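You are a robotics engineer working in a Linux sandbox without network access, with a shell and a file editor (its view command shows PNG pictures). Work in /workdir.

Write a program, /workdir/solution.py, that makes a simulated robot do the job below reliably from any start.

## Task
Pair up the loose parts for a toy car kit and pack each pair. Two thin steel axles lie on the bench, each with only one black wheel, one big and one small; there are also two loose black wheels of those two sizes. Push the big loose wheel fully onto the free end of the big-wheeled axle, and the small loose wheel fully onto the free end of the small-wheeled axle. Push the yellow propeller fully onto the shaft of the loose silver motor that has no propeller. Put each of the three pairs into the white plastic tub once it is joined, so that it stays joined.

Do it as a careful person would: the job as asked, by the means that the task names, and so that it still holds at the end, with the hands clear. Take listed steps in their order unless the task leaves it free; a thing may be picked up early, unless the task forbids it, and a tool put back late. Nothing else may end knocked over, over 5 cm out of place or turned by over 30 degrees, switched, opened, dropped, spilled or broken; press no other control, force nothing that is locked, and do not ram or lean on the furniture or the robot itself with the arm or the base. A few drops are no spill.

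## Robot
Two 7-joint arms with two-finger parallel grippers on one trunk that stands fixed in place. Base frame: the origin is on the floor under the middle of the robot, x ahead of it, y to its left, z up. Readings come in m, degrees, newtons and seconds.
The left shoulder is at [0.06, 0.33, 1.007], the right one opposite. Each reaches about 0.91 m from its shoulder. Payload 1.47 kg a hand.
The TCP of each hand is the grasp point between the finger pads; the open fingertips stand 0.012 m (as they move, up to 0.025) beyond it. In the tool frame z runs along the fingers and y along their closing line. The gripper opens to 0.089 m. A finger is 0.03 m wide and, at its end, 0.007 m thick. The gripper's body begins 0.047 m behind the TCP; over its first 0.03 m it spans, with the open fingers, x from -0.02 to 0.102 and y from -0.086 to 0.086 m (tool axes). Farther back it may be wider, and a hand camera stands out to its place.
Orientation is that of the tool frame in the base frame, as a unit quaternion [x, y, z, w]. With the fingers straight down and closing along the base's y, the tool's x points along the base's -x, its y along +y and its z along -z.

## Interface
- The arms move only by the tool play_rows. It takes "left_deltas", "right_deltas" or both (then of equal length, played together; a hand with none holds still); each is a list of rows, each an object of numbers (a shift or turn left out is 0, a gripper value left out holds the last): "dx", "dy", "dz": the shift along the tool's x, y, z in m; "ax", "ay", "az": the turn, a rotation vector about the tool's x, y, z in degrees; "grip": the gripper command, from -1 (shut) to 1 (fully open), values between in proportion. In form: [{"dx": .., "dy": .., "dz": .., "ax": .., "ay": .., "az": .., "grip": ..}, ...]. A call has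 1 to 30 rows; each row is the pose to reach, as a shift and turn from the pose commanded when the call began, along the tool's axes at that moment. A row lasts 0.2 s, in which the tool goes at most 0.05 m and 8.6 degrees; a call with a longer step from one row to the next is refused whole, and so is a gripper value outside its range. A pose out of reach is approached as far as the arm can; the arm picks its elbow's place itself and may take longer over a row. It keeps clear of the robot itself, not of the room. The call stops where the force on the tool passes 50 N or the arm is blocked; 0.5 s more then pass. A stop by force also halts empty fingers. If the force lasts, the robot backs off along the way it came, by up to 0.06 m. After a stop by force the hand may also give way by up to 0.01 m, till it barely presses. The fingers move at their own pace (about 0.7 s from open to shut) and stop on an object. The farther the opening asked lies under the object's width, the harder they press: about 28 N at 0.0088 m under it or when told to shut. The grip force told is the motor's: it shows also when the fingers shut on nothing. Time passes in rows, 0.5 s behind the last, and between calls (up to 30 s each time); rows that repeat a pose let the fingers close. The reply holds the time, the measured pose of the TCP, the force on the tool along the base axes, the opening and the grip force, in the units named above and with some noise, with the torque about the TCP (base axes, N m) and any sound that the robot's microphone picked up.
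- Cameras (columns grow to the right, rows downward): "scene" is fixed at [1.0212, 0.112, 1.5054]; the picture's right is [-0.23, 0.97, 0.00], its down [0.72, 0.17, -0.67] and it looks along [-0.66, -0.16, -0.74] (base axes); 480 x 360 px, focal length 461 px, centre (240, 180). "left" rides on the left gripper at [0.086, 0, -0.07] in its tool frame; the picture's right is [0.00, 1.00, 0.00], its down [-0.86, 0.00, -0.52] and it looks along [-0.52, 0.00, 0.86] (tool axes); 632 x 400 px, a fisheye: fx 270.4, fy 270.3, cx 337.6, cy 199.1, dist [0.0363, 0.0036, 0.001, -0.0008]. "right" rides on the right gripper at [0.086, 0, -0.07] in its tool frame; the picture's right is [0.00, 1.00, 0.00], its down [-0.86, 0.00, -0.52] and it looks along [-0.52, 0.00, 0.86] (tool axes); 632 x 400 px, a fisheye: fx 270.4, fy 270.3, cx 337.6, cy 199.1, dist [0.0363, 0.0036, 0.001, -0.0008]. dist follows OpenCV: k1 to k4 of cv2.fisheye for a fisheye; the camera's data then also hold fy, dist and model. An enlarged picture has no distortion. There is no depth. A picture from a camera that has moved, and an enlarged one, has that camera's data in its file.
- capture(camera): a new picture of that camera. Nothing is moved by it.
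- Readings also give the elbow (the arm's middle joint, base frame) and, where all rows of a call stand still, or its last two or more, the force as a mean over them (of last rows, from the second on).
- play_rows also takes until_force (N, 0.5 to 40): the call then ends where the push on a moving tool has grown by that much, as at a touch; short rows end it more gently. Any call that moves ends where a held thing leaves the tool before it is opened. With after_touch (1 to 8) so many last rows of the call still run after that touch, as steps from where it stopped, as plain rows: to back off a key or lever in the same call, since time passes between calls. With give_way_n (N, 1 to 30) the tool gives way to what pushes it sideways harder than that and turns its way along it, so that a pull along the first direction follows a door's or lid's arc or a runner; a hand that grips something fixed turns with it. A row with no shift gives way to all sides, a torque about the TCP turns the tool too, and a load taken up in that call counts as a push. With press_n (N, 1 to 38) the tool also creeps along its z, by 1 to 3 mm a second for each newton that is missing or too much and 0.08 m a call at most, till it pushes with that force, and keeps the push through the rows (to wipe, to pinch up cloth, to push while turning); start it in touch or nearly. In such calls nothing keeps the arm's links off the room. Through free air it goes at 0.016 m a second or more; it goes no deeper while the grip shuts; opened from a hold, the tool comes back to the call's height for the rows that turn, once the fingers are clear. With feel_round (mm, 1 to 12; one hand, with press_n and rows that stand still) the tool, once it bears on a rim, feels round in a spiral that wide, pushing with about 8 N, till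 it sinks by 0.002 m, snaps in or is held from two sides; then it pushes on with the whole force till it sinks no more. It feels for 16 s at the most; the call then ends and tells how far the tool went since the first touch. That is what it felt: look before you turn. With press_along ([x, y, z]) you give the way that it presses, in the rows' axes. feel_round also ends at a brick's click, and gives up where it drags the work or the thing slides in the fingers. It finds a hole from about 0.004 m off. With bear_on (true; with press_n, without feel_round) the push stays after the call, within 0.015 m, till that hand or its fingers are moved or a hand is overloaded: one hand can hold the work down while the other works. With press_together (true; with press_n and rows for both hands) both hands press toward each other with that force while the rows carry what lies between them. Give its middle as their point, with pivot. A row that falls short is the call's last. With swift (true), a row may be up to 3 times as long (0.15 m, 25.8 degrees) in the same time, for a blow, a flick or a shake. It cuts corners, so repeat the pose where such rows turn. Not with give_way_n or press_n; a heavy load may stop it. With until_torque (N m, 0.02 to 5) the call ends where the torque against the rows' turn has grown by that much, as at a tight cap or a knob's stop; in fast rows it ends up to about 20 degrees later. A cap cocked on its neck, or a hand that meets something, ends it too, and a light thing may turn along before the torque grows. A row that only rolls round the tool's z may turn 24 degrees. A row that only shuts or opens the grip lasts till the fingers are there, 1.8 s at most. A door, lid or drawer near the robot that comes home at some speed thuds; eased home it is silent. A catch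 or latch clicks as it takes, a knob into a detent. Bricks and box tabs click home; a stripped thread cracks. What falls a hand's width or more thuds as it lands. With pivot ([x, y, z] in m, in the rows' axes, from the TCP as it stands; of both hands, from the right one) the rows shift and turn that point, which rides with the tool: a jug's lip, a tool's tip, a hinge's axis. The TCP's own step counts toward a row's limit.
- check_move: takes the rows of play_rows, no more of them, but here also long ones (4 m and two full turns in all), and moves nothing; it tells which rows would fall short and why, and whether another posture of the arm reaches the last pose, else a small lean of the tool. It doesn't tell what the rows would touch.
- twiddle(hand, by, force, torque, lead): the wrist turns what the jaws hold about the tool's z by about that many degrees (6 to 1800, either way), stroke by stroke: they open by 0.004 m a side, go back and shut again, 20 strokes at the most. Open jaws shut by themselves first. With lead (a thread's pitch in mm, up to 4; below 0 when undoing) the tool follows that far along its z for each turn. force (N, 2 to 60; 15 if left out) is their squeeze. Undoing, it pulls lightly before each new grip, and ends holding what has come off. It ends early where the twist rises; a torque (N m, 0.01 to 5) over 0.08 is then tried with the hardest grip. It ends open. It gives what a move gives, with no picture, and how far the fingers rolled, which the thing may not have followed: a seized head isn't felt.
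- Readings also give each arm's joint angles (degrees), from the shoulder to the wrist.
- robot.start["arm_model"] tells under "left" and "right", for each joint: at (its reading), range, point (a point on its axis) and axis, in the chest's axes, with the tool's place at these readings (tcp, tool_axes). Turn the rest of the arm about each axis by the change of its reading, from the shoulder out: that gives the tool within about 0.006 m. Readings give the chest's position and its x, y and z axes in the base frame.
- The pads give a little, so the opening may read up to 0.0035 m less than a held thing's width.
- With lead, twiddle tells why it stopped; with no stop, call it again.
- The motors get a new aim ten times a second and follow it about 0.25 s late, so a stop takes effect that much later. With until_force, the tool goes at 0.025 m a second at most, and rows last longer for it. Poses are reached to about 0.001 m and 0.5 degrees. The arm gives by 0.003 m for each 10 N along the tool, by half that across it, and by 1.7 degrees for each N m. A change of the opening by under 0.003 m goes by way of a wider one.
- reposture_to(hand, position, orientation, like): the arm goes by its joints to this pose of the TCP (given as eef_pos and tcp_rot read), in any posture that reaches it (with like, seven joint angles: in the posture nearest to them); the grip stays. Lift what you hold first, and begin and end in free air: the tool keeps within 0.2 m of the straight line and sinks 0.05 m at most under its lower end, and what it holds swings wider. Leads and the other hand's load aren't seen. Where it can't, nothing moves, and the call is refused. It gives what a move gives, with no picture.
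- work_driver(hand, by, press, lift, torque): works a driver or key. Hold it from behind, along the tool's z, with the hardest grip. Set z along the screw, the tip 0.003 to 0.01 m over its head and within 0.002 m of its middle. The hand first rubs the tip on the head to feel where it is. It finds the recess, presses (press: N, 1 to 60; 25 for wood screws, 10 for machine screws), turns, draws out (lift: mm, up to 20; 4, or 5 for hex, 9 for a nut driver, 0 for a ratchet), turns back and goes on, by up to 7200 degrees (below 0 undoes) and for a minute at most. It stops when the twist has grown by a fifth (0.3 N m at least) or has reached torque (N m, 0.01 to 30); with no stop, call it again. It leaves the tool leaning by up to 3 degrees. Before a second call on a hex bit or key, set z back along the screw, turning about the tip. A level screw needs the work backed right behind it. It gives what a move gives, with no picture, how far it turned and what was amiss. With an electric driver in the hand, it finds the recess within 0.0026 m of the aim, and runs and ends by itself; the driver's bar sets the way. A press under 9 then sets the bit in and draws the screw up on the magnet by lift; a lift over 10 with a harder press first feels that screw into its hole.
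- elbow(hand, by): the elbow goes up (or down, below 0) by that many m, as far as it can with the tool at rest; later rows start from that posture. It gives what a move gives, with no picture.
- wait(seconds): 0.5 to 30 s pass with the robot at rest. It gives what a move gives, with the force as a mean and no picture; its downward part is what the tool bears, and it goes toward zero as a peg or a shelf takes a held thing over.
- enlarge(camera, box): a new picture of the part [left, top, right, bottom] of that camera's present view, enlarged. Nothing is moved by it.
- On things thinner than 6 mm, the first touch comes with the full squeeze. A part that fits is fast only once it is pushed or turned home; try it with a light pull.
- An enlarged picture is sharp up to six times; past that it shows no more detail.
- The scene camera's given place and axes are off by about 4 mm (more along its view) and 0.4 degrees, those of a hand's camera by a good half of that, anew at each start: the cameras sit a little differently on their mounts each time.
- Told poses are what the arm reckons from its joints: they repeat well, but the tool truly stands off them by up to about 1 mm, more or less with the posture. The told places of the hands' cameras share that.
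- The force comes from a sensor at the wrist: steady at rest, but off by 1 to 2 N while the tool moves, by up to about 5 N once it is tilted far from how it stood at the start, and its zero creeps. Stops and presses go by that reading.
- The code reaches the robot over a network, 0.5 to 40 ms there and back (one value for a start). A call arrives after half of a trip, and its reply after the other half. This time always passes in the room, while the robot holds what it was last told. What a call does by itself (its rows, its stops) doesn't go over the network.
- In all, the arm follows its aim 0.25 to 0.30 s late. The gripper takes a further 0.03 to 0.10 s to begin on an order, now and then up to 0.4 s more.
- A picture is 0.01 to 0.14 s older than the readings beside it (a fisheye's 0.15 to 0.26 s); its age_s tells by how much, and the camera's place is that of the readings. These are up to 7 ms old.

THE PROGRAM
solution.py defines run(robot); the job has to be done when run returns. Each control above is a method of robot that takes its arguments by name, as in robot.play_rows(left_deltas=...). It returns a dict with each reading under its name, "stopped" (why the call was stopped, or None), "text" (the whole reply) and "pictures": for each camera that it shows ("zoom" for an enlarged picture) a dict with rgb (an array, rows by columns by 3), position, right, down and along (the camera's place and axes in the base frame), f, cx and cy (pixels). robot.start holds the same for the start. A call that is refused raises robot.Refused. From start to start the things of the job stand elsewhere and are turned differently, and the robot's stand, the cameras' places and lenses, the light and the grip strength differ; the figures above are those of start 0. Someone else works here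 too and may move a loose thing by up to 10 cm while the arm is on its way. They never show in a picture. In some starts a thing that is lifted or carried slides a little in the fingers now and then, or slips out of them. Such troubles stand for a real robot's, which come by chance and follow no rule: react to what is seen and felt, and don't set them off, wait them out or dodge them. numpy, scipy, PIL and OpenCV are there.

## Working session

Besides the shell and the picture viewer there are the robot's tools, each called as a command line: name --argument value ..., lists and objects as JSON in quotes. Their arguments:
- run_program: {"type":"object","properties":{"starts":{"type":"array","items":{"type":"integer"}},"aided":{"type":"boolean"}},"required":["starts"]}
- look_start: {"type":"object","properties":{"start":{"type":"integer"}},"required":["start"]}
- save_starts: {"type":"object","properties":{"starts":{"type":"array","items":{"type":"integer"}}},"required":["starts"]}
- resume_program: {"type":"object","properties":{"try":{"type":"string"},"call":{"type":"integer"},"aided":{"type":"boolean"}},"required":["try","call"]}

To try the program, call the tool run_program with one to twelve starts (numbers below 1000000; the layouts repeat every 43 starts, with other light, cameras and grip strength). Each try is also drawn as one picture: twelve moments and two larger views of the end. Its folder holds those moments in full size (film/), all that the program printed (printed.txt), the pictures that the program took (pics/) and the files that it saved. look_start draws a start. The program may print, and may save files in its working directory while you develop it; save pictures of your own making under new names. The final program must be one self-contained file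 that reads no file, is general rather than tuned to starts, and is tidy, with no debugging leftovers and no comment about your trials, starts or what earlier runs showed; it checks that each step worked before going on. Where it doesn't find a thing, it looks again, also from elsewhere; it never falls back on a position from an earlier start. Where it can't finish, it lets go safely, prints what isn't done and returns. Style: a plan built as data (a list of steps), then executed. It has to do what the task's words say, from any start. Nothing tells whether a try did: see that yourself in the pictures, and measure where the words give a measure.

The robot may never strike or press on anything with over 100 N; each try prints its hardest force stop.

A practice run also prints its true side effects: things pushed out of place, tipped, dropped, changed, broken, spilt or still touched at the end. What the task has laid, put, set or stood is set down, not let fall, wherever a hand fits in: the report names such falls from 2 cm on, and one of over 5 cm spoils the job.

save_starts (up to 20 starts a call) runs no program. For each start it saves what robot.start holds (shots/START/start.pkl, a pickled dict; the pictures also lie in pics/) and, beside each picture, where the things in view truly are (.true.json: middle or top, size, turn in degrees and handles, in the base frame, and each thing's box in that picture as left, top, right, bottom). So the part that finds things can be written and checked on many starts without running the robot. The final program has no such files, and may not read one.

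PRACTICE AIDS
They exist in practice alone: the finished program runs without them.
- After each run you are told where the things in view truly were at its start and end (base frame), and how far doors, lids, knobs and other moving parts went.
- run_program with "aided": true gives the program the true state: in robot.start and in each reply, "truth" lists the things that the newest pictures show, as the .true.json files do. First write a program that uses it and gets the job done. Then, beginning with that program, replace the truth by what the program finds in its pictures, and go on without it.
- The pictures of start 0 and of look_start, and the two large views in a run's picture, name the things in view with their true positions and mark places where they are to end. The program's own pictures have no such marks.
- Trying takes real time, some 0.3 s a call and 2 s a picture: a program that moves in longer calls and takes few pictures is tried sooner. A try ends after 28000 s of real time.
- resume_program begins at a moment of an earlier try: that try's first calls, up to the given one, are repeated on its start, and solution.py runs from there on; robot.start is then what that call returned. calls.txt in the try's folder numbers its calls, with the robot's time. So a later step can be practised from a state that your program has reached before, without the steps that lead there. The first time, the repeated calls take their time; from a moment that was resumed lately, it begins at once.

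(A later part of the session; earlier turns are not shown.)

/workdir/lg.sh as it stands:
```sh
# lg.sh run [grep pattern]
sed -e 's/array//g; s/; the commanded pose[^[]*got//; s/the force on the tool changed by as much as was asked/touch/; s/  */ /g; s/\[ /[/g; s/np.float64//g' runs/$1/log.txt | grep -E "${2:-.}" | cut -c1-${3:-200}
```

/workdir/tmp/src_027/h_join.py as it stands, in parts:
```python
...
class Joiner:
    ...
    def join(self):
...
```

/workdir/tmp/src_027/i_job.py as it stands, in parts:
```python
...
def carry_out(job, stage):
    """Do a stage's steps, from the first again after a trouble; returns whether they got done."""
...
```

run_program --starts '[21,25,29,30,31,33]' --aided true

```text
start 21: the program ran to its end; ended at 575 s after 392 calls; force stops 0; side effects: none; picture: runs/028_start21/film.png
truly, at the start (base frame, m): big wheel set middle [0.598, 0.1, 0.798], turned -90.0 degrees; tub for flat batteries middle [0.597, -0.253, 0.815], turned -164.0 degrees; small wheel set middle [0.647, -0.1, 0.794], turned -90.0 degrees; can motor middle [0.637, 0.22, 0.794], turned -90.0 degrees; big pull-off wheel middle [0.54, -0.02, 0.785], turned -90.0 degrees; small pull-off wheel middle [0.54, 0.2, 0.785], turned -90.0 degrees
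truly, at the end (base frame, m): big wheel set middle [0.597, -0.232, 0.8], turned -80.0 degrees; tub for flat batteries middle [0.597, -0.253, 0.815], turned -164.0 degrees; small wheel set middle [0.608, -0.266, 0.796], turned -76.0 degrees; can motor middle [0.61, -0.247, 0.811], turned -147.0 degrees; yellow propeller middle [0.601, -0.222, 0.812], turned -150.0 degrees; small pull-off wheel middle [0.642, -0.257, 0.796], turned -76.0 degrees; big pull-off wheel middle [0.631, -0.226, 0.8], turned -80.0 degrees; kitchen scale tare button middle [0.779, -0.29, 0.799], slid to -0.0 (shut 0.0, open 0.002); battery clip middle [0.803, 0.399, 0.806], turned -139.0 degrees
truly, parts that move: front car wheels turns from 0 (shut) to 360 (open) degrees: -0.1 at the start, -0.1 to -0.1 on the way, -0.1 at the end; rear car wheels turns from 0 (shut) to 360 (open) degrees: -0.1 at the start, -0.1 to -0.1 on the way, -0.1 at the end; pink car propeller turns from 0 (shut) to 360 (open) degrees: -0 at the start, -0 to -0 on the way, -0 at the end; red switch rocker turns from -12 (shut) to 12 (open) degrees: -12 at the start, -12 to -12 on the way, -12 at the end; battery test key slides from 0 (shut) to 3 (open) mm: -0 at the start, -0 to -0 on the way, -0 at the end; tester needle turns from 0 (shut) to 80 (open) degrees: 0 at the start, 0 to 0 on the way, 0 at the end; kitchen scale tare button slides from 0 (shut) to 2 (open) mm: -0 at the start, -0 to -0 on the way, -0 at the end; wired switch rocker turns from -12 (shut) to 12 (open) degrees: -12 at the start, -12 to -12 on the way, -12 at the end
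join and pack the motor with propeller: stopped in row 13 (right hand): the held thing left the tool; the commanded pose is now the measured one
join and pack the motor with propeller: stopped in row 18 (right hand): the held thing left the tool; the commanded pose is now the measured one
join and pack the motor with propeller: stopped in row 5 (right hand): the held thing left the tool; the commanded pose is now the measured one
join and pack the motor with propeller: stopped in row 4 (right hand): the held thing left the tool; the commanded pose is now the measured one
All three pairs are joined and lie in the tub.

start 25: the program ran to its end; ended at 502 s after 330 calls; force stops 0; side effects: none; picture: runs/028_start25/film.png
truly, at the start (base frame, m): big wheel set middle [0.598, 0.1, 0.798], turned -90.0 degrees; tub for flat batteries middle [0.567, -0.215, 0.815], turned 20.0 degrees; small wheel set middle [0.647, -0.1, 0.794], turned -90.0 degrees; can motor middle [0.637, 0.22, 0.794], turned -90.0 degrees; small pull-off wheel middle [0.54, 0.2, 0.785], turned -90.0 degrees; big pull-off wheel middle [0.54, -0.02, 0.785], turned -90.0 degrees
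truly, at the end (base frame, m): big wheel set middle [0.562, -0.196, 0.8], turned -71.0 degrees; tub for flat batteries middle [0.565, -0.217, 0.815], turned 20.0 degrees; small wheel set middle [0.582, -0.231, 0.796], turned -71.0 degrees; can motor middle [0.572, -0.221, 0.808], turned 26.0 degrees; yellow propeller middle [0.578, -0.246, 0.814], turned 38.0 degrees; small pull-off wheel middle [0.614, -0.22, 0.796], turned -71.0 degrees; big pull-off wheel middle [0.595, -0.184, 0.8], turned -71.0 degrees; kitchen scale tare button middle [0.779, -0.29, 0.799], slid to -0.0 (shut 0.0, open 0.002); battery clip middle [0.803, 0.399, 0.806], turned -139.0 degrees
truly, parts that move: red switch rocker turns from -12 (shut) to 12 (open) degrees: -12 at the start, -12 to -12 on the way, -12 at the end; front car wheels turns from 0 (shut) to 360 (open) degrees: -0.1 at the start, -0.1 to -0.1 on the way, -0.1 at the end; pink car propeller turns from 0 (shut) to 360 (open) degrees: -0 at the start, -0 to -0 on the way, -0 at the end; rear car wheels turns from 0 (shut) to 360 (open) degrees: -0.1 at the start, -0.1 to -0.1 on the way, -0.1 at the end; battery test key slides from 0 (shut) to 3 (open) mm: -0 at the start, -0 to -0 on the way, -0 at the end; tester needle turns from 0 (shut) to 80 (open) degrees: 0 at the start, 0 to 0 on the way, 0 at the end; kitchen scale tare button slides from 0 (shut) to 2 (open) mm: -0 at the start, -0 to -0 on the way, -0 at the end; wired switch rocker turns from -12 (shut) to 12 (open) degrees: -12 at the start, -12 to -12 on the way, -12 at the end
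join and pack the motor with propeller: stopped in row 13 (right hand): the held thing left the tool; the commanded pose is now the measured one
join and pack the motor with propeller: stopped in row 5 (right hand): the held thing left the tool; the commanded pose is now the measured one
All three pairs are joined and lie in the tub.

start 29: the program ran to its end; ended at 395 s after 245 calls; force stops 0; side effects: none; picture: runs/028_start29/film.png
truly, at the start (base frame, m): big wheel set middle [0.598, 0.05, 0.798], turned -90.0 degrees; tub for flat batteries middle [0.56, -0.257, 0.815], turned -40.0 degrees; small wheel set middle [0.647, -0.15, 0.794], turned -90.0 degrees; can motor middle [0.637, 0.17, 0.794], turned -90.0 degrees; small pull-off wheel middle [0.54, 0.15, 0.785], turned -90.0 degrees; big pull-off wheel middle [0.54, -0.07, 0.785], turned -90.0 degrees
truly, at the end (base frame, m): big wheel set middle [0.57, -0.238, 0.8], turned 51.0 degrees; tub for flat batteries middle [0.56, -0.257, 0.815], turned -40.0 degrees; small wheel set middle [0.554, -0.268, 0.796], turned 47.0 degrees; can motor middle [0.559, -0.249, 0.814], turned -41.0 degrees; yellow propeller middle [0.542, -0.269, 0.819], turned -38.0 degrees; small pull-off wheel middle [0.529, -0.245, 0.796], turned 47.0 degrees; big pull-off wheel middle [0.543, -0.216, 0.8], turned 51.0 degrees; kitchen scale tare button middle [0.779, -0.34, 0.799], slid to -0.0 (shut 0.0, open 0.002); battery clip middle [0.803, 0.349, 0.806], turned -139.0 degrees
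truly, parts that move: front car wheels turns from 0 (shut) to 360 (open) degrees: -0.1 at the start, -0.1 to -0.1 on the way, -0.1 at the end; rear car wheels turns from 0 (shut) to 360 (open) degrees: -0.1 at the start, -0.1 to -0.1 on the way, -0.1 at the end; pink car propeller turns from 0 (shut) to 360 (open) degrees: -0 at the start, -0 to -0 on the way, -0 at the end; red switch rocker turns from -12 (shut) to 12 (open) degrees: -12 at the start, -12 to -12 on the way, -12 at the end; battery test key slides from 0 (shut) to 3 (open) mm: -0 at the start, -0 to -0 on the way, -0 at the end; kitchen scale tare button slides from 0 (shut) to 2 (open) mm: -0 at the start, -0 to -0 on the way, -0 at the end; tester needle turns from 0 (shut) to 80 (open) degrees: 0 at the start, 0 to 0 on the way, 0 at the end; wired switch rocker turns from -12 (shut) to 12 (open) degrees: -12 at the start, -12 to -12 on the way, -12 at the end
All three pairs are joined and lie in the tub.

start 30: the program ran to its end; ended at 445 s after 297 calls; force stops 0; side effects: none; picture: runs/028_start30/film.png
truly, at the start (base frame, m): big wheel set middle [0.548, 0.1, 0.798], turned -90.0 degrees; tub for flat batteries middle [0.481, -0.245, 0.815], turned -156.0 degrees; small wheel set middle [0.597, -0.1, 0.794], turned -90.0 degrees; can motor middle [0.587, 0.22, 0.794], turned -90.0 degrees; big pull-off wheel middle [0.49, -0.02, 0.785], turned -90.0 degrees; small pull-off wheel middle [0.49, 0.2, 0.785], turned -90.0 degrees; yellow propeller middle [0.632, 0.005, 0.785], turned -90.0 degrees
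truly, at the end (base frame, m): big wheel set middle [0.478, -0.23, 0.8], turned -65.0 degrees; tub for flat batteries middle [0.481, -0.245, 0.815], turned -156.0 degrees; small wheel set middle [0.498, -0.257, 0.796], turned -64.0 degrees; can motor middle [0.492, -0.247, 0.812], turned 16.0 degrees; yellow propeller middle [0.485, -0.221, 0.812], turned -142.0 degrees; small pull-off wheel middle [0.529, -0.242, 0.796], turned -65.0 degrees; big pull-off wheel middle [0.509, -0.215, 0.8], turned -65.0 degrees; kitchen scale tare button middle [0.729, -0.29, 0.799], slid to -0.0 (shut 0.0, open 0.002); front car wheels middle [0.754, 0.387, 0.794], turned to -0.1 degrees (shut 0.0, open 360.0); fan car middle [0.774, 0.367, 0.82], turned -139.0 degrees; rear car wheels middle [0.784, 0.36, 0.798], turned to -0.1 degrees (shut 0.0, open 360.0); pink car propeller middle [0.81, 0.341, 0.831], turned to -0.0 degrees (shut 0.0, open 360.0)
truly, parts that move: red switch rocker turns from -12 (shut) to 12 (open) degrees: -12 at the start, -12 to -12 on the way, -12 at the end; battery test key slides from 0 (shut) to 3 (open) mm: -0 at the start, -0 to -0 on the way, -0 at the end; pink car propeller turns from 0 (shut) to 360 (open) degrees: -0 at the start, -0 to -0 on the way, -0 at the end; front car wheels turns from 0 (shut) to 360 (open) degrees: -0.1 at the start, -0.1 to -0.1 on the way, -0.1 at the end; rear car wheels turns from 0 (shut) to 360 (open) degrees: -0.1 at the start, -0.1 to -0.1 on the way, -0.1 at the end; tester needle turns from 0 (shut) to 80 (open) degrees: 0 at the start, 0 to 0 on the way, 0 at the end; kitchen scale tare button slides from 0 (shut) to 2 (open) mm: -0 at the start, -0 to -0 on the way, -0 at the end; wired switch rocker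 turns from -12 (shut) to 12 (open) degrees: -12 at the start, -12 to -12 on the way, -12 at the end
join and pack the motor with propeller: the motor is no longer where it was
All three pairs are joined and lie in the tub.

start 31: the program ran to its end; ended at 416 s after 264 calls; force stops 0; side effects: none; picture: runs/028_start31/film.png
truly, at the start (base frame, m): big wheel set middle [0.598, 0.05, 0.798], turned -90.0 degrees; tub for flat batteries middle [0.646, -0.284, 0.815], turned 172.0 degrees; small wheel set middle [0.647, -0.15, 0.794], turned -90.0 degrees; can motor middle [0.637, 0.17, 0.794], turned -90.0 degrees; big pull-off wheel middle [0.54, -0.07, 0.785], turned -90.0 degrees; small pull-off wheel middle [0.54, 0.15, 0.785], turned -90.0 degrees
truly, at the end (base frame, m): big wheel set middle [0.643, -0.259, 0.8], turned 82.0 degrees; tub for flat batteries middle [0.646, -0.284, 0.815], turned 172.0 degrees; small wheel set middle [0.638, -0.297, 0.796], turned 84.0 degrees; can motor middle [0.636, -0.282, 0.809], turned -9.0 degrees; small pull-off wheel middle [0.604, -0.294, 0.796], turned 84.0 degrees; yellow propeller middle [0.631, -0.306, 0.818], turned -33.0 degrees; big pull-off wheel middle [0.609, -0.254, 0.8], turned 82.0 degrees; kitchen scale tare button middle [0.779, -0.34, 0.799], slid to -0.0 (shut 0.0, open 0.002); battery clip middle [0.803, 0.349, 0.806], turned -139.0 degrees
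truly, parts that move: front car wheels turns from 0 (shut) to 360 (open) degrees: -0.1 at the start, -0.1 to -0.1 on the way, -0.1 at the end; rear car wheels turns from 0 (shut) to 360 (open) degrees: -0.1 at the start, -0.1 to -0.1 on the way, -0.1 at the end; pink car propeller turns from 0 (shut) to 360 (open) degrees: -0 at the start, -0 to -0 on the way, -0 at the end; battery test key slides from 0 (shut) to 3 (open) mm: -0 at the start, -0 to -0 on the way, -0 at the end; red switch rocker turns from -12 (shut) to 12 (open) degrees: -12 at the start, -12 to -12 on the way, -12 at the end; kitchen scale tare button slides from 0 (shut) to 2 (open) mm: -0 at the start, -0 to -0 on the way, -0 at the end; tester needle turns from 0 (shut) to 80 (open) degrees: 0 at the start, 0 to 0 on the way, 0 at the end; wired switch rocker turns from -12 (shut) to 12 (open) degrees: -12 at the start, -12 to -12 on the way, -12 at the end
All three pairs are joined and lie in the tub.

start 33: the program ran to its end; ended at 378 s after 241 calls; force stops 0; side effects: none; picture: runs/028_start33/film.png
truly, at the start (base frame, m): big wheel set middle [0.598, 0.05, 0.798], turned -90.0 degrees; tub for flat batteries middle [0.638, -0.3, 0.815], turned 96.0 degrees; small wheel set middle [0.647, -0.15, 0.794], turned -90.0 degrees; can motor middle [0.637, 0.17, 0.794], turned -90.0 degrees; big pull-off wheel middle [0.54, -0.07, 0.785], turned -90.0 degrees; small pull-off wheel middle [0.54, 0.15, 0.785], turned -90.0 degrees; yellow propeller middle [0.682, -0.045, 0.785], turned -90.0 degrees
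truly, at the end (base frame, m): big wheel set middle [0.656, -0.293, 0.8], turned 5.0 degrees; tub for flat batteries middle [0.638, -0.3, 0.815], turned 96.0 degrees; small wheel set middle [0.619, -0.296, 0.796], turned 7.0 degrees; can motor middle [0.632, -0.292, 0.809], turned -87.0 degrees; yellow propeller middle [0.607, -0.293, 0.818], turned -115.0 degrees; small pull-off wheel middle [0.614, -0.261, 0.796], turned 7.0 degrees; big pull-off wheel middle [0.653, -0.259, 0.8], turned 5.0 degrees; kitchen scale tare button middle [0.779, -0.34, 0.799], slid to -0.0 (shut 0.0, open 0.002); battery clip middle [0.803, 0.349, 0.806], turned -139.0 degrees
truly, parts that move: front car wheels turns from 0 (shut) to 360 (open) degrees: -0.1 at the start, -0.1 to -0.1 on the way, -0.1 at the end; rear car wheels turns from 0 (shut) to 360 (open) degrees: -0.1 at the start, -0.1 to -0.1 on the way, -0.1 at the end; pink car propeller turns from 0 (shut) to 360 (open) degrees: -0 at the start, -0 to -0 on the way, -0 at the end; red switch rocker turns from -12 (shut) to 12 (open) degrees: -12 at the start, -12 to -12 on the way, -12 at the end; battery test key slides from 0 (shut) to 3 (open) mm: -0 at the start, -0 to -0 on the way, -0 at the end; kitchen scale tare button slides from 0 (shut) to 2 (open) mm: -0 at the start, -0 to -0 on the way, -0 at the end; tester needle turns from 0 (shut) to 80 (open) degrees: 0 at the start, 0 to 0 on the way, 0 at the end; wired switch rocker turns from -12 (shut) to 12 (open) degrees: -12 at the start, -12 to -12 on the way, -12 at the end
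All three pairs are joined and lie in the tub.
```

```bash
cd /workdir && for s in 21 25 29 30 31 33; do echo == $s; sh lg.sh 028_start$s 'inspect|yellow|TROUBLE|press|survey' 170; done
```

```text
== 21
[116] press True [(-0.9, -4.7), (2.2, -4.7)] ['snap']
[118] inspect d014 [0.86]
[149] survey d017 | [0.85] n1 [7.51 14.34 21. ]
[209] press True [(-0.6, -7.1), (2.4, -7.1)] ['snap']
[212] inspect d024 [0.88]
[225] survey d026 | [0.8] n1 [6.93 14.86 21.04]
[248] survey d028 | [0.87] n1 [7.5 16.86 20.81] | [0.65] n1 [13.34 -16.45 23.9 ]
[317] TROUBLE stopped in row 13 (right hand): the held thing left the tool; the commanded pose is now the measured one ['carry_out', 'join', 'meet', 'carry', 'follow']
[410] press True [(-0.8, -7.4), (2.9, -6.8)] ['snap']
[413] inspect d043 [0.84]
[425] TROUBLE stopped in row 18 (right hand): the held thing left the tool; the commanded pose is now the measured one ['carry_out', 'pack', 'lay_in', 'carry', 'follow']
[466] TROUBLE stopped in row 5 (right hand): the held thing left the tool; the commanded pose is now the measured one ['pack', 'lay_in', 'carry', 'glide', 'follow']
[508] TROUBLE stopped in row 4 (right hand): the held thing left the tool; the commanded pose is now the measured one ['carry_out', 'pack', 'lay_in', 'carry', 'follow']
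[552] survey d057 | [0.86] n1 [7.25 16.81 20.83] | [0.71] n7 [12.46 -20.84 27.72]
[571] yellow 231.75
[571] survey d059 | [0.76] n3 [8.52 20.08 20.83] | [0.44] n9 [10.56 -17.4 22.35]
== 25
[111] press True [(-1.0, -5.4), (1.9, -5.4)] ['snap']
[114] inspect d013 [0.87]
[143] survey d016 | [0.85] n1 [7.25 17.06 21.53]
[204] press True [(-0.6, -6.4), (1.4, -6.3), (2.0, -6.3)] ['snap']
[207] inspect d023 [0.88]
[219] survey d025 | [0.74] n1 [6.96 17.69 21.83]
[242] survey d027 | [0.83] n1 [7.52 17.5 21.34] | [0.78] n1 [10.64 -20.18 18.84]
[312] TROUBLE stopped in row 13 (right hand): the held thing left the tool; the commanded pose is now the measured one ['carry_out', 'join', 'meet', 'carry', 'follow']
[416] press True [(-0.3, -6.4), (3.0, -6.4)] ['snap']
[419] inspect d043 [0.84]
[428] TROUBLE stopped in row 5 (right hand): the held thing left the tool; the commanded pose is now the measured one ['pack', 'lay_in', 'carry', 'glide', 'follow']
[481] survey d049 | [0.64] n1 [7.19 17.95 21.56] | [0.86] n1 [10.23 -19.39 18.46]
[498] yellow 281.25
[498] survey d051 | [0.79] n1 [7.3 20.07 21.47] | [0.66] n1 [13.51 -19.9 18.79]
== 29
[126] press True [(-1.2, -4.7), (2.7, -4.6)] ['snap']
[129] inspect d014 [0.84]
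[159] survey d017 | [0.68] n1 [-7.53 21.06 21.06]
[231] press True [(-1.6, -6.1), (2.5, -6.0)] ['snap']
[234] inspect d024 [0.84]
[248] survey d026 | [0.71] n1 [-7.92 21.2 20.06]
[266] survey d028 | [0.67] n1 [-7.52 21.16 21.22] | [0.74] n1 [-6.67 -17.13 18.48]
[357] press True [(-0.6, -6.6), (3.0, -6.7)] ['snap']
[360] inspect d036 [0.83]
[373] survey d038 | [0.58] n9 [-7.96 21.41 20.97] | [0.75] n1 [-7.09 -16.86 17.93]
[391] yellow 344.25
[391] survey d040 | [0.62] n1 [-7.01 21.45 20.9 ] | [0.55] n9 [1.54 -13.42 10.67]
== 30
[109] press True [(-0.9, -3.9), (2.1, -4.3)] ['snap']
[112] inspect d015 [0.85]
[141] survey d018 | [0.87] n1 [7.26 14.75 20.96]
[212] press True [(-1.2, -6.3), (2.0, -6.2)] ['snap']
[215] inspect d025 [0.84]
[228] survey d027 | [0.89] n1 [6.97 14.19 21.33]
[245] survey d029 | [0.87] n1 [7.18 16.01 20.91] | [0.74] n1 [12.33 -23.96 18.91]
[305] TROUBLE the motor is no longer where it was ['<module>', 'run', 'carry_out', 'pick_up', 'take']
[408] press True [(-0.6, -7.0), (2.4, -6.6)] ['snap']
[411] inspect d046 [0.82]
[423] survey d048 | [0.84] n1 [7.05 15.69 20.91] | [0.75] n1 [12.3 -24.57 18.59]
[441] yellow 357.75
[441] survey d050 | [0.81] n1 [5.96 14.63 20.89] | [0.63] n1 [12.91 -17.49 18.56]
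== 31
[145] press True [(-1.2, -4.3), (2.5, -3.8)] ['snap']
[148] inspect d016 [0.78]
[179] survey d019 | [0.91] n1 [-8.1 23.85 21.04]
[239] press True [(-0.7, -4.7), (1.7, -4.8)] ['snap']
[242] inspect d025 [0.79]
[254] survey d027 | [0.7] n1 [-8.03 23.94 21.98]
[272] survey d029 | [0.89] n1 [-8.09 23.83 21.06] | [0.73] n1 [-7.93 -15.88 18.96]
[377] press True [(-0.5, -6.4), (2.6, -6.6)] ['snap']
[380] inspect d038 [0.81]
[395] survey d040 | [0.65] n1 [-8.25 24.55 22.27] | [0.83] n1 [-8.32 -14.82 19.28]
[412] yellow 285.75
[412] survey d042 | [0.72] n1 [-8.4 24.5 21.73] | [0.74] n1 [-7.48 -14.06 18.8 ]
== 33
[122] press True [(-1.3, -4.7), (1.9, -4.5)] ['snap']
[125] inspect d013 [0.85]
[154] survey d016 | [0.83] n1 [-7.81 17.55 20.52]
[216] press True [(-1.1, -5.9), (2.1, -6.1)] ['snap']
[219] inspect d023 [0.86]
[230] survey d025 | [0.83] n1 [-7.86 17.72 20.54]
[248] survey d027 | [0.83] n1 [-7.86 17.46 20.53] | [0.7] n1 [-9.18 -17.76 17.81]
[343] press True [(-0.7, -6.3), (3.1, -6.5)] ['snap']
[346] inspect d035 [0.86]
[358] survey d037 | [0.77] n1 [-7.84 17.73 21.04] | [0.86] n1 [-9.17 -17.7 17.5 ]
[374] yellow 283.5
[374] survey d039 | [0.71] n1 [-7.72 18.97 20.7 ] | [0.6] n9 [-8.75 -18.27 17.98]
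```

```bash
cd /workdir && sh lg.sh 028_start21 'take|meet|TROUBLE|call|set down|pack|probe' 230 | tail -52
```

```text
[64] take left big loose wheel ('d009', ([540.06, -22.82, 785.47]), ([0.88])) w 36.1 bench 780.9 (0, ([1., 0.]), ([-0.24, 0. , 17.69]))
[86] take right big-wheeled axle ('d011', ([567.85, 99.76, 798.29]), ([0.92])) w 9.9 bench 780.9 (0, ([-0., -1.]), ([0.5 , -0. , 27.78]))
[95] meet [581.08 -1.23 856.46]
[104] probe True [0.43 0.22 0.48] []
[110] call play_rows stopped in row 8 (left hand): touch snap
[110] probe True [-0.43 -0.36 -4.54] ['snap']
[145] pack ('plan z', (828.1), 'stop z', (828.6), 'spare', 6.7, 'lean', 0, 'in tub', ([5.96, 16.42, 21.72]))
[168] take left small loose wheel ('d019', ([542.32, 197.56, 788.3 ]), ([0.86])) w 28.8 bench 780.9 (0, ([1., 0.]), ([-0.48, 0. , 18.81]))
[186] take right small-wheeled axle ('d021', ([617.77, -102.34, 795.41]), ([0.98])) w 9.9 bench 780.9 (0, ([0., -1.]), ([0.66, -0. , 29.04]))
[194] meet [580.75 0.21 852.13]
[204] probe True [-0.25 0.13 -5.97] []
[206] call play_rows stopped in row 10 (left hand): touch snap
[244] pack ('plan z', (834.8), 'stop z', (835.0), 'spare', 0.0, 'lean', 10, 'in tub', ([8.46, -17.89, 24.92]))
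[264] take left motor ('d030', ([641.12, 217.34, 794.76]), ([0.82])) w 27.1 bench 780.9 (0, ([1., 0.]), ([0.72, 0. , 12.65]))
[272] set down left [579.2 -2.5 807.8]
[295] take left propeller ('d032', ([681.07, -2.75, 786.54]), ([0.83])) w 60.7 bench 780.9 (0, ([0.69, 0.72]), ([-10.65, -1.26, 14.52]))
[313] take right motor ('d034', ([579.15, -1.56, 792.38]), ([0.84])) w 27.1 bench 780.9 (0, ([1. , -0.01]), ([-0.09, -0. , 13.09]))
[317] call play_rows stopped in row 13 (right hand): the held thing left the tool; the commanded pose is now the measured one None
[317] TROUBLE stopped in row 13 (right hand): the held thing left the tool; the commanded pose is now the measured one ['carry_out', 'join', 'meet', 'carry', 'follow']
[317] meet RAISED [580.01 -0.15 844.3 ]
[325] set down left [582.6 328.9 802. ]
[372] take left propeller ('d039', ([574.28, 321.01, 786.51]), ([0.85])) w 60.7 bench 780.9 (0, ([0.73, 0.68]), ([-10.45, -1.26, 14.03]))
[389] take right motor ('d041', ([583.42, -26.94, 791.79]), ([0.83])) w 27.1 bench 780.9 (0, ([0.44, -0.9 ]), ([0.69, -0. , 13.06]))
[398] meet [580.22 0.1 842.93]
[406] call play_rows stopped in row 17 (left hand): touch snap
[406] probe True [0.18 0.11 -6.99] ['snap']
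[425] call play_rows stopped in row 18 (right hand): the held thing left the tool; the commanded pose is now the measured one thud
[425] TROUBLE stopped in row 18 (right hand): the held thing left the tool; the commanded pose is now the measured one ['carry_out', 'pack', 'lay_in', 'carry', 'follow']
[425] pack RAISED False
[464] take right motor with propeller ('d047', ([579.51, -106.8 , 794.45]), ([0.54])) w 27.1 bench 780.9 (0, ([0.98, -0.2 ]), ([-0.69, -0. , 13.93]))
[466] call play_rows stopped in row 5 (right hand): the held thing left the tool; the commanded pose is now the measured one None
[466] TROUBLE stopped in row 5 (right hand): the held thing left the tool; the commanded pose is now the measured one ['pack', 'lay_in', 'carry', 'glide', 'follow']
[466] pack RAISED False
[504] take right motor with propeller ('d051', ([571.41, -106.98, 795.57]), ([0.54])) w 27.1 bench 780.9 (0, ([0.99, -0.11]), ([-0.08, 0. , 13.99]))
[508] call play_rows stopped in row 4 (right hand): the held thing left the tool; the commanded pose is now the measured one thud
[508] TROUBLE stopped in row 4 (right hand): the held thing left the tool; the commanded pose is now the measured one ['carry_out', 'pack', 'lay_in', 'carry', 'follow']
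[508] pack RAISED False
[546] take right motor with propeller ('d055', ([571.71, -143.79, 795.65]), ([0.55])) w 27.6 bench 780.9 (0, ([0.71, 0.7 ]), ([0.27, -0. , 14.77]))
[566] pack ('plan z', (841.1), 'stop z', (841.2), 'spare', 0.0, 'lean', 10, 'in tub', ([14.28, 3.93, 47.45]))
```

```bash
cd /workdir && cat > tmp/drops.py <<'E'
import glob,re
for f in sorted(glob.glob('runs/0[12][0-9]_start*/log.txt')):
    if int(f[5:8])<15 or int(f[5:8]) in (25,26,27): continue
    L=[re.sub(r'array|np.float64|  +',' ',l) for l in open(f)]
    tub=None; out=[]
    for i,l in enumerate(L):
        m=re.search(r' tub d\d+ True \[\s*([-\d.]+)\s+([-\d.]+)',l)
        if m: tub=(round(float(m[1])),round(float(m[2])))
        if 'TROUBLE' in l:
            nxt=next((x for x in L[i+1:] if ' take ' in x and (('right hand' in l and 'motor' in x) or ('left hand' in l) or 'left the tool' not in l)),'')
            m=re.search(r'take (\w+) ([\w\- ]+?) *(RAISED)? *\(.d\d+., *\(\[\s*([-\d.]+),\s*([-\d. ]+),',nxt)
            out.append('   '+re.sub(r'stopped in row \d+|; the commanded.*one|the held thing|.carry_out., ','',l.strip())[:115]+' -> '+(f'{m[2]} {float(m[4]):.0f},{float(m[5]):.0f}' if m else '?'))
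    print(f[5:-8],'tub',tub); print('\n'.join(out[:6])) if out else 0
E
python tmp/drops.py | cut -c1-165 | tail -90
```

```text
   [342] TROUBLE the left arm fell short ['pick_up', 'take', 'glide', 'follow'] -> ?
   [343] TROUBLE the left arm fell short ['park', 'go_empty', 'rise', 'glide', 'follow'] -> ?
   [344] TROUBLE the left arm fell short ['park', 'go_empty', 'rise', 'glide', 'follow'] -> ?
017_start7 tub None
019_start11 tub (670, -270)
   [295] TROUBLE  (left hand):  left the tool ['bring_near', 'set_down', 'carry', 'follow'] -> motor 628,216
   [332] TROUBLE  (left hand): the force on the tool passed its limit at 50 N (the readings are from after the stop) [ -> propeller 729,-1
   [374] TROUBLE  (left hand):  left the tool ['run', 'pick_up', 'carry', 'follow'] -> propeller 664,67
019_start12 tub (664, -263)
019_start13 tub (469, -182)
019_start14 tub (605, -190)
   [308] TROUBLE the small loose wheel cannot be made out in the fingers ['join', 'join', 'line_up', 'measure'] -> small loose wheel 588,323
019_start15 tub (570, -260)
   [301] TROUBLE the small loose wheel does not go on ['<module>', 'run', 'join', 'join'] -> ?
   [520] TROUBLE the motor is not held properly ['join', 'meet', 'carry', 'check_hold'] -> propeller 572,323
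   [535] TROUBLE  (right hand):  left the tool ['park', 'go_empty', 'rise', 'glide', 'follow'] -> motor 555,-34
   [599] TROUBLE  (left hand):  left the tool ['join', 'meet', 'carry', 'glide', 'follow'] -> motor 715,12
   [651] TROUBLE the motor is not held properly ['run', 'bring_near', 'take', 'check_hold'] -> motor 715,12
   [653] TROUBLE  (right hand):  left the tool ['park', 'go_empty', 'rise', 'glide', 'follow'] -> motor 717,8
019_start3 tub (723, -226)
019_start5 tub (718, -220)
   [36] TROUBLE the fingertips did not meet the bench ['run', 'pick_up', 'take', 'descend'] -> big loose wheel 589,-20
   [79] TROUBLE the fingertips did not meet the bench ['run', 'pick_up', 'take', 'descend'] -> big loose wheel 589,-20
   [120] TROUBLE the fingertips did not meet the bench ['run', 'pick_up', 'take', 'descend'] -> big loose wheel 589,-20
   [163] TROUBLE the fingertips did not meet the bench ['run', 'pick_up', 'take', 'descend'] -> big loose wheel 589,-20
019_start7 tub (564, -245)
020_start3 tub None
021_start15 tub (568, -235)
021_start16 tub (614, -244)
021_start17 tub (552, -259)
021_start18 tub None
   [87] TROUBLE not found: tub, big loose wheel, big-wheeled axle ['_run_code', '<module>', 'run', 'find'] -> ?
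   [170] TROUBLE not found: tub, big loose wheel, big-wheeled axle ['_run_code', '<module>', 'run', 'find'] -> ?
   [254] TROUBLE not found: tub, big loose wheel, big-wheeled axle ['_run_code', '<module>', 'run', 'find'] -> ?
   [336] TROUBLE not found: tub, big loose wheel, big-wheeled axle ['_run_code', '<module>', 'run', 'find'] -> ?
   [420] TROUBLE not found: tub, big loose wheel, big-wheeled axle ['_run_code', '<module>', 'run', 'find'] -> ?
   [504] TROUBLE not found: tub, big loose wheel, big-wheeled axle ['_run_code', '<module>', 'run', 'find'] -> ?
021_start19 tub (658, -321)
021_start3 tub (723, -224)
022_start0 tub None
022_start16 tub None
022_start18 tub None
022_start24 tub None
022_start28 tub None
022_start32 tub None
023_start0 tub None
023_start18 tub None
023_start32 tub None
024_start18 tub (695, -213)
024_start20 tub (687, -239)
   [402] TROUBLE the motor with propeller does not show in the tub ['<module>', 'run', 'pack', 'check'] -> ?
   [543] TROUBLE not found: propeller, motor ['_run_code', '<module>', 'run', 'find'] -> ?
024_start21 tub (595, -252)
   [382] TROUBLE  (left hand):  left the tool ['probe', '_n', 'nudge', 'glide', 'follow'] -> propeller 551,312
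   [401] TROUBLE  (right hand):  left the tool ['let_go', '<lambda>', 'set_down', 'carry', 'follow'] -> motor 600,-2
   [456] TROUBLE  (right hand):  left the tool ['join', 'meet', 'carry', 'follow'] -> motor 591,-24
   [458] TROUBLE  (left hand):  left the tool ['let_go', '<lambda>', 'set_down', 'carry', 'follow'] -> propeller 545,367
   [559] TROUBLE  (left hand):  left the tool ['probe', '_n', 'nudge', 'glide', 'follow'] -> propeller 626,309
   [566] TROUBLE the left arm fell short ['<lambda>', 'set_down', 'carry', 'glide', 'follow'] -> propeller 626,309
024_start22 tub (692, -223)
   [271] TROUBLE the motor is no longer where it was ['<module>', 'run', 'bring_near', 'take'] -> motor 685,221
   [365] TROUBLE  (right hand):  left the tool ['join', 'meet', 'carry', 'follow'] -> motor 595,2
024_start23 tub (670, -280)
   [335] TROUBLE the motor is no longer where it was ['<module>', 'run', 'pick_up', 'take'] -> motor 574,-2
024_start24 tub (668, -290)
024_start25 tub (565, -215)
   [298] TROUBLE the motor is not held properly ['run', 'pick_up', 'take', 'check_hold'] -> ?
   [311] TROUBLE stopped (right hand):  left the tool ['clear_away', 'park', 'go_empty', 'swing'] -> ?
024_start26 tub (665, -337)
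   [300] TROUBLE  (left hand):  left the tool ['run', 'pick_up', 'carry', 'follow'] -> propeller 556,296
024_start27 tub (610, -214)
   [293] TROUBLE  (left hand):  left the tool ['run', 'pick_up', 'carry', 'follow'] -> propeller 609,218
024_start28 tub (497, -276)
   [312] TROUBLE  (left hand):  left the tool ['run', 'pick_up', 'carry', 'follow'] -> propeller 568,240
   [372] TROUBLE  (right hand):  left the tool ['join', 'meet', 'carry', 'follow'] -> motor 586,-39
   [376] TROUBLE  (left hand):  left the tool ['<lambda>', 'set_down', 'carry', 'glide', 'follow'] -> propeller 590,289
   [428] TROUBLE  (left hand):  left the tool ['pick_up', 'carry', 'glide', 'follow'] -> propeller 523,375
028_start21 tub (596, -253)
   [317] TROUBLE  (right hand):  left the tool ['join', 'meet', 'carry', 'follow'] -> motor 583,-27
   [425] TROUBLE  (right hand):  left the tool ['pack', 'lay_in', 'carry', 'follow'] -> motor with propeller 580,-107
   [466] TROUBLE  (right hand):  left the tool ['pack', 'lay_in', 'carry', 'glide', 'follow'] -> motor with propeller 571,-107
   [508] TROUBLE  (right hand):  left the tool ['pack', 'lay_in', 'carry', 'follow'] -> motor with propeller 572,-144
028_start25 tub (563, -216)
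   [312] TROUBLE  (right hand):  left the tool ['join', 'meet', 'carry', 'follow'] -> motor 600,16
   [428] TROUBLE  (right hand):  left the tool ['pack', 'lay_in', 'carry', 'glide', 'follow'] -> motor with propeller 584,51
028_start29 tub (561, -257)
028_start30 tub (481, -245)
   [305] TROUBLE the motor is no longer where it was ['<module>', 'run', 'pick_up', 'take'] -> motor 543,15
028_start31 tub (647, -283)
028_start33 tub (636, -300)
```

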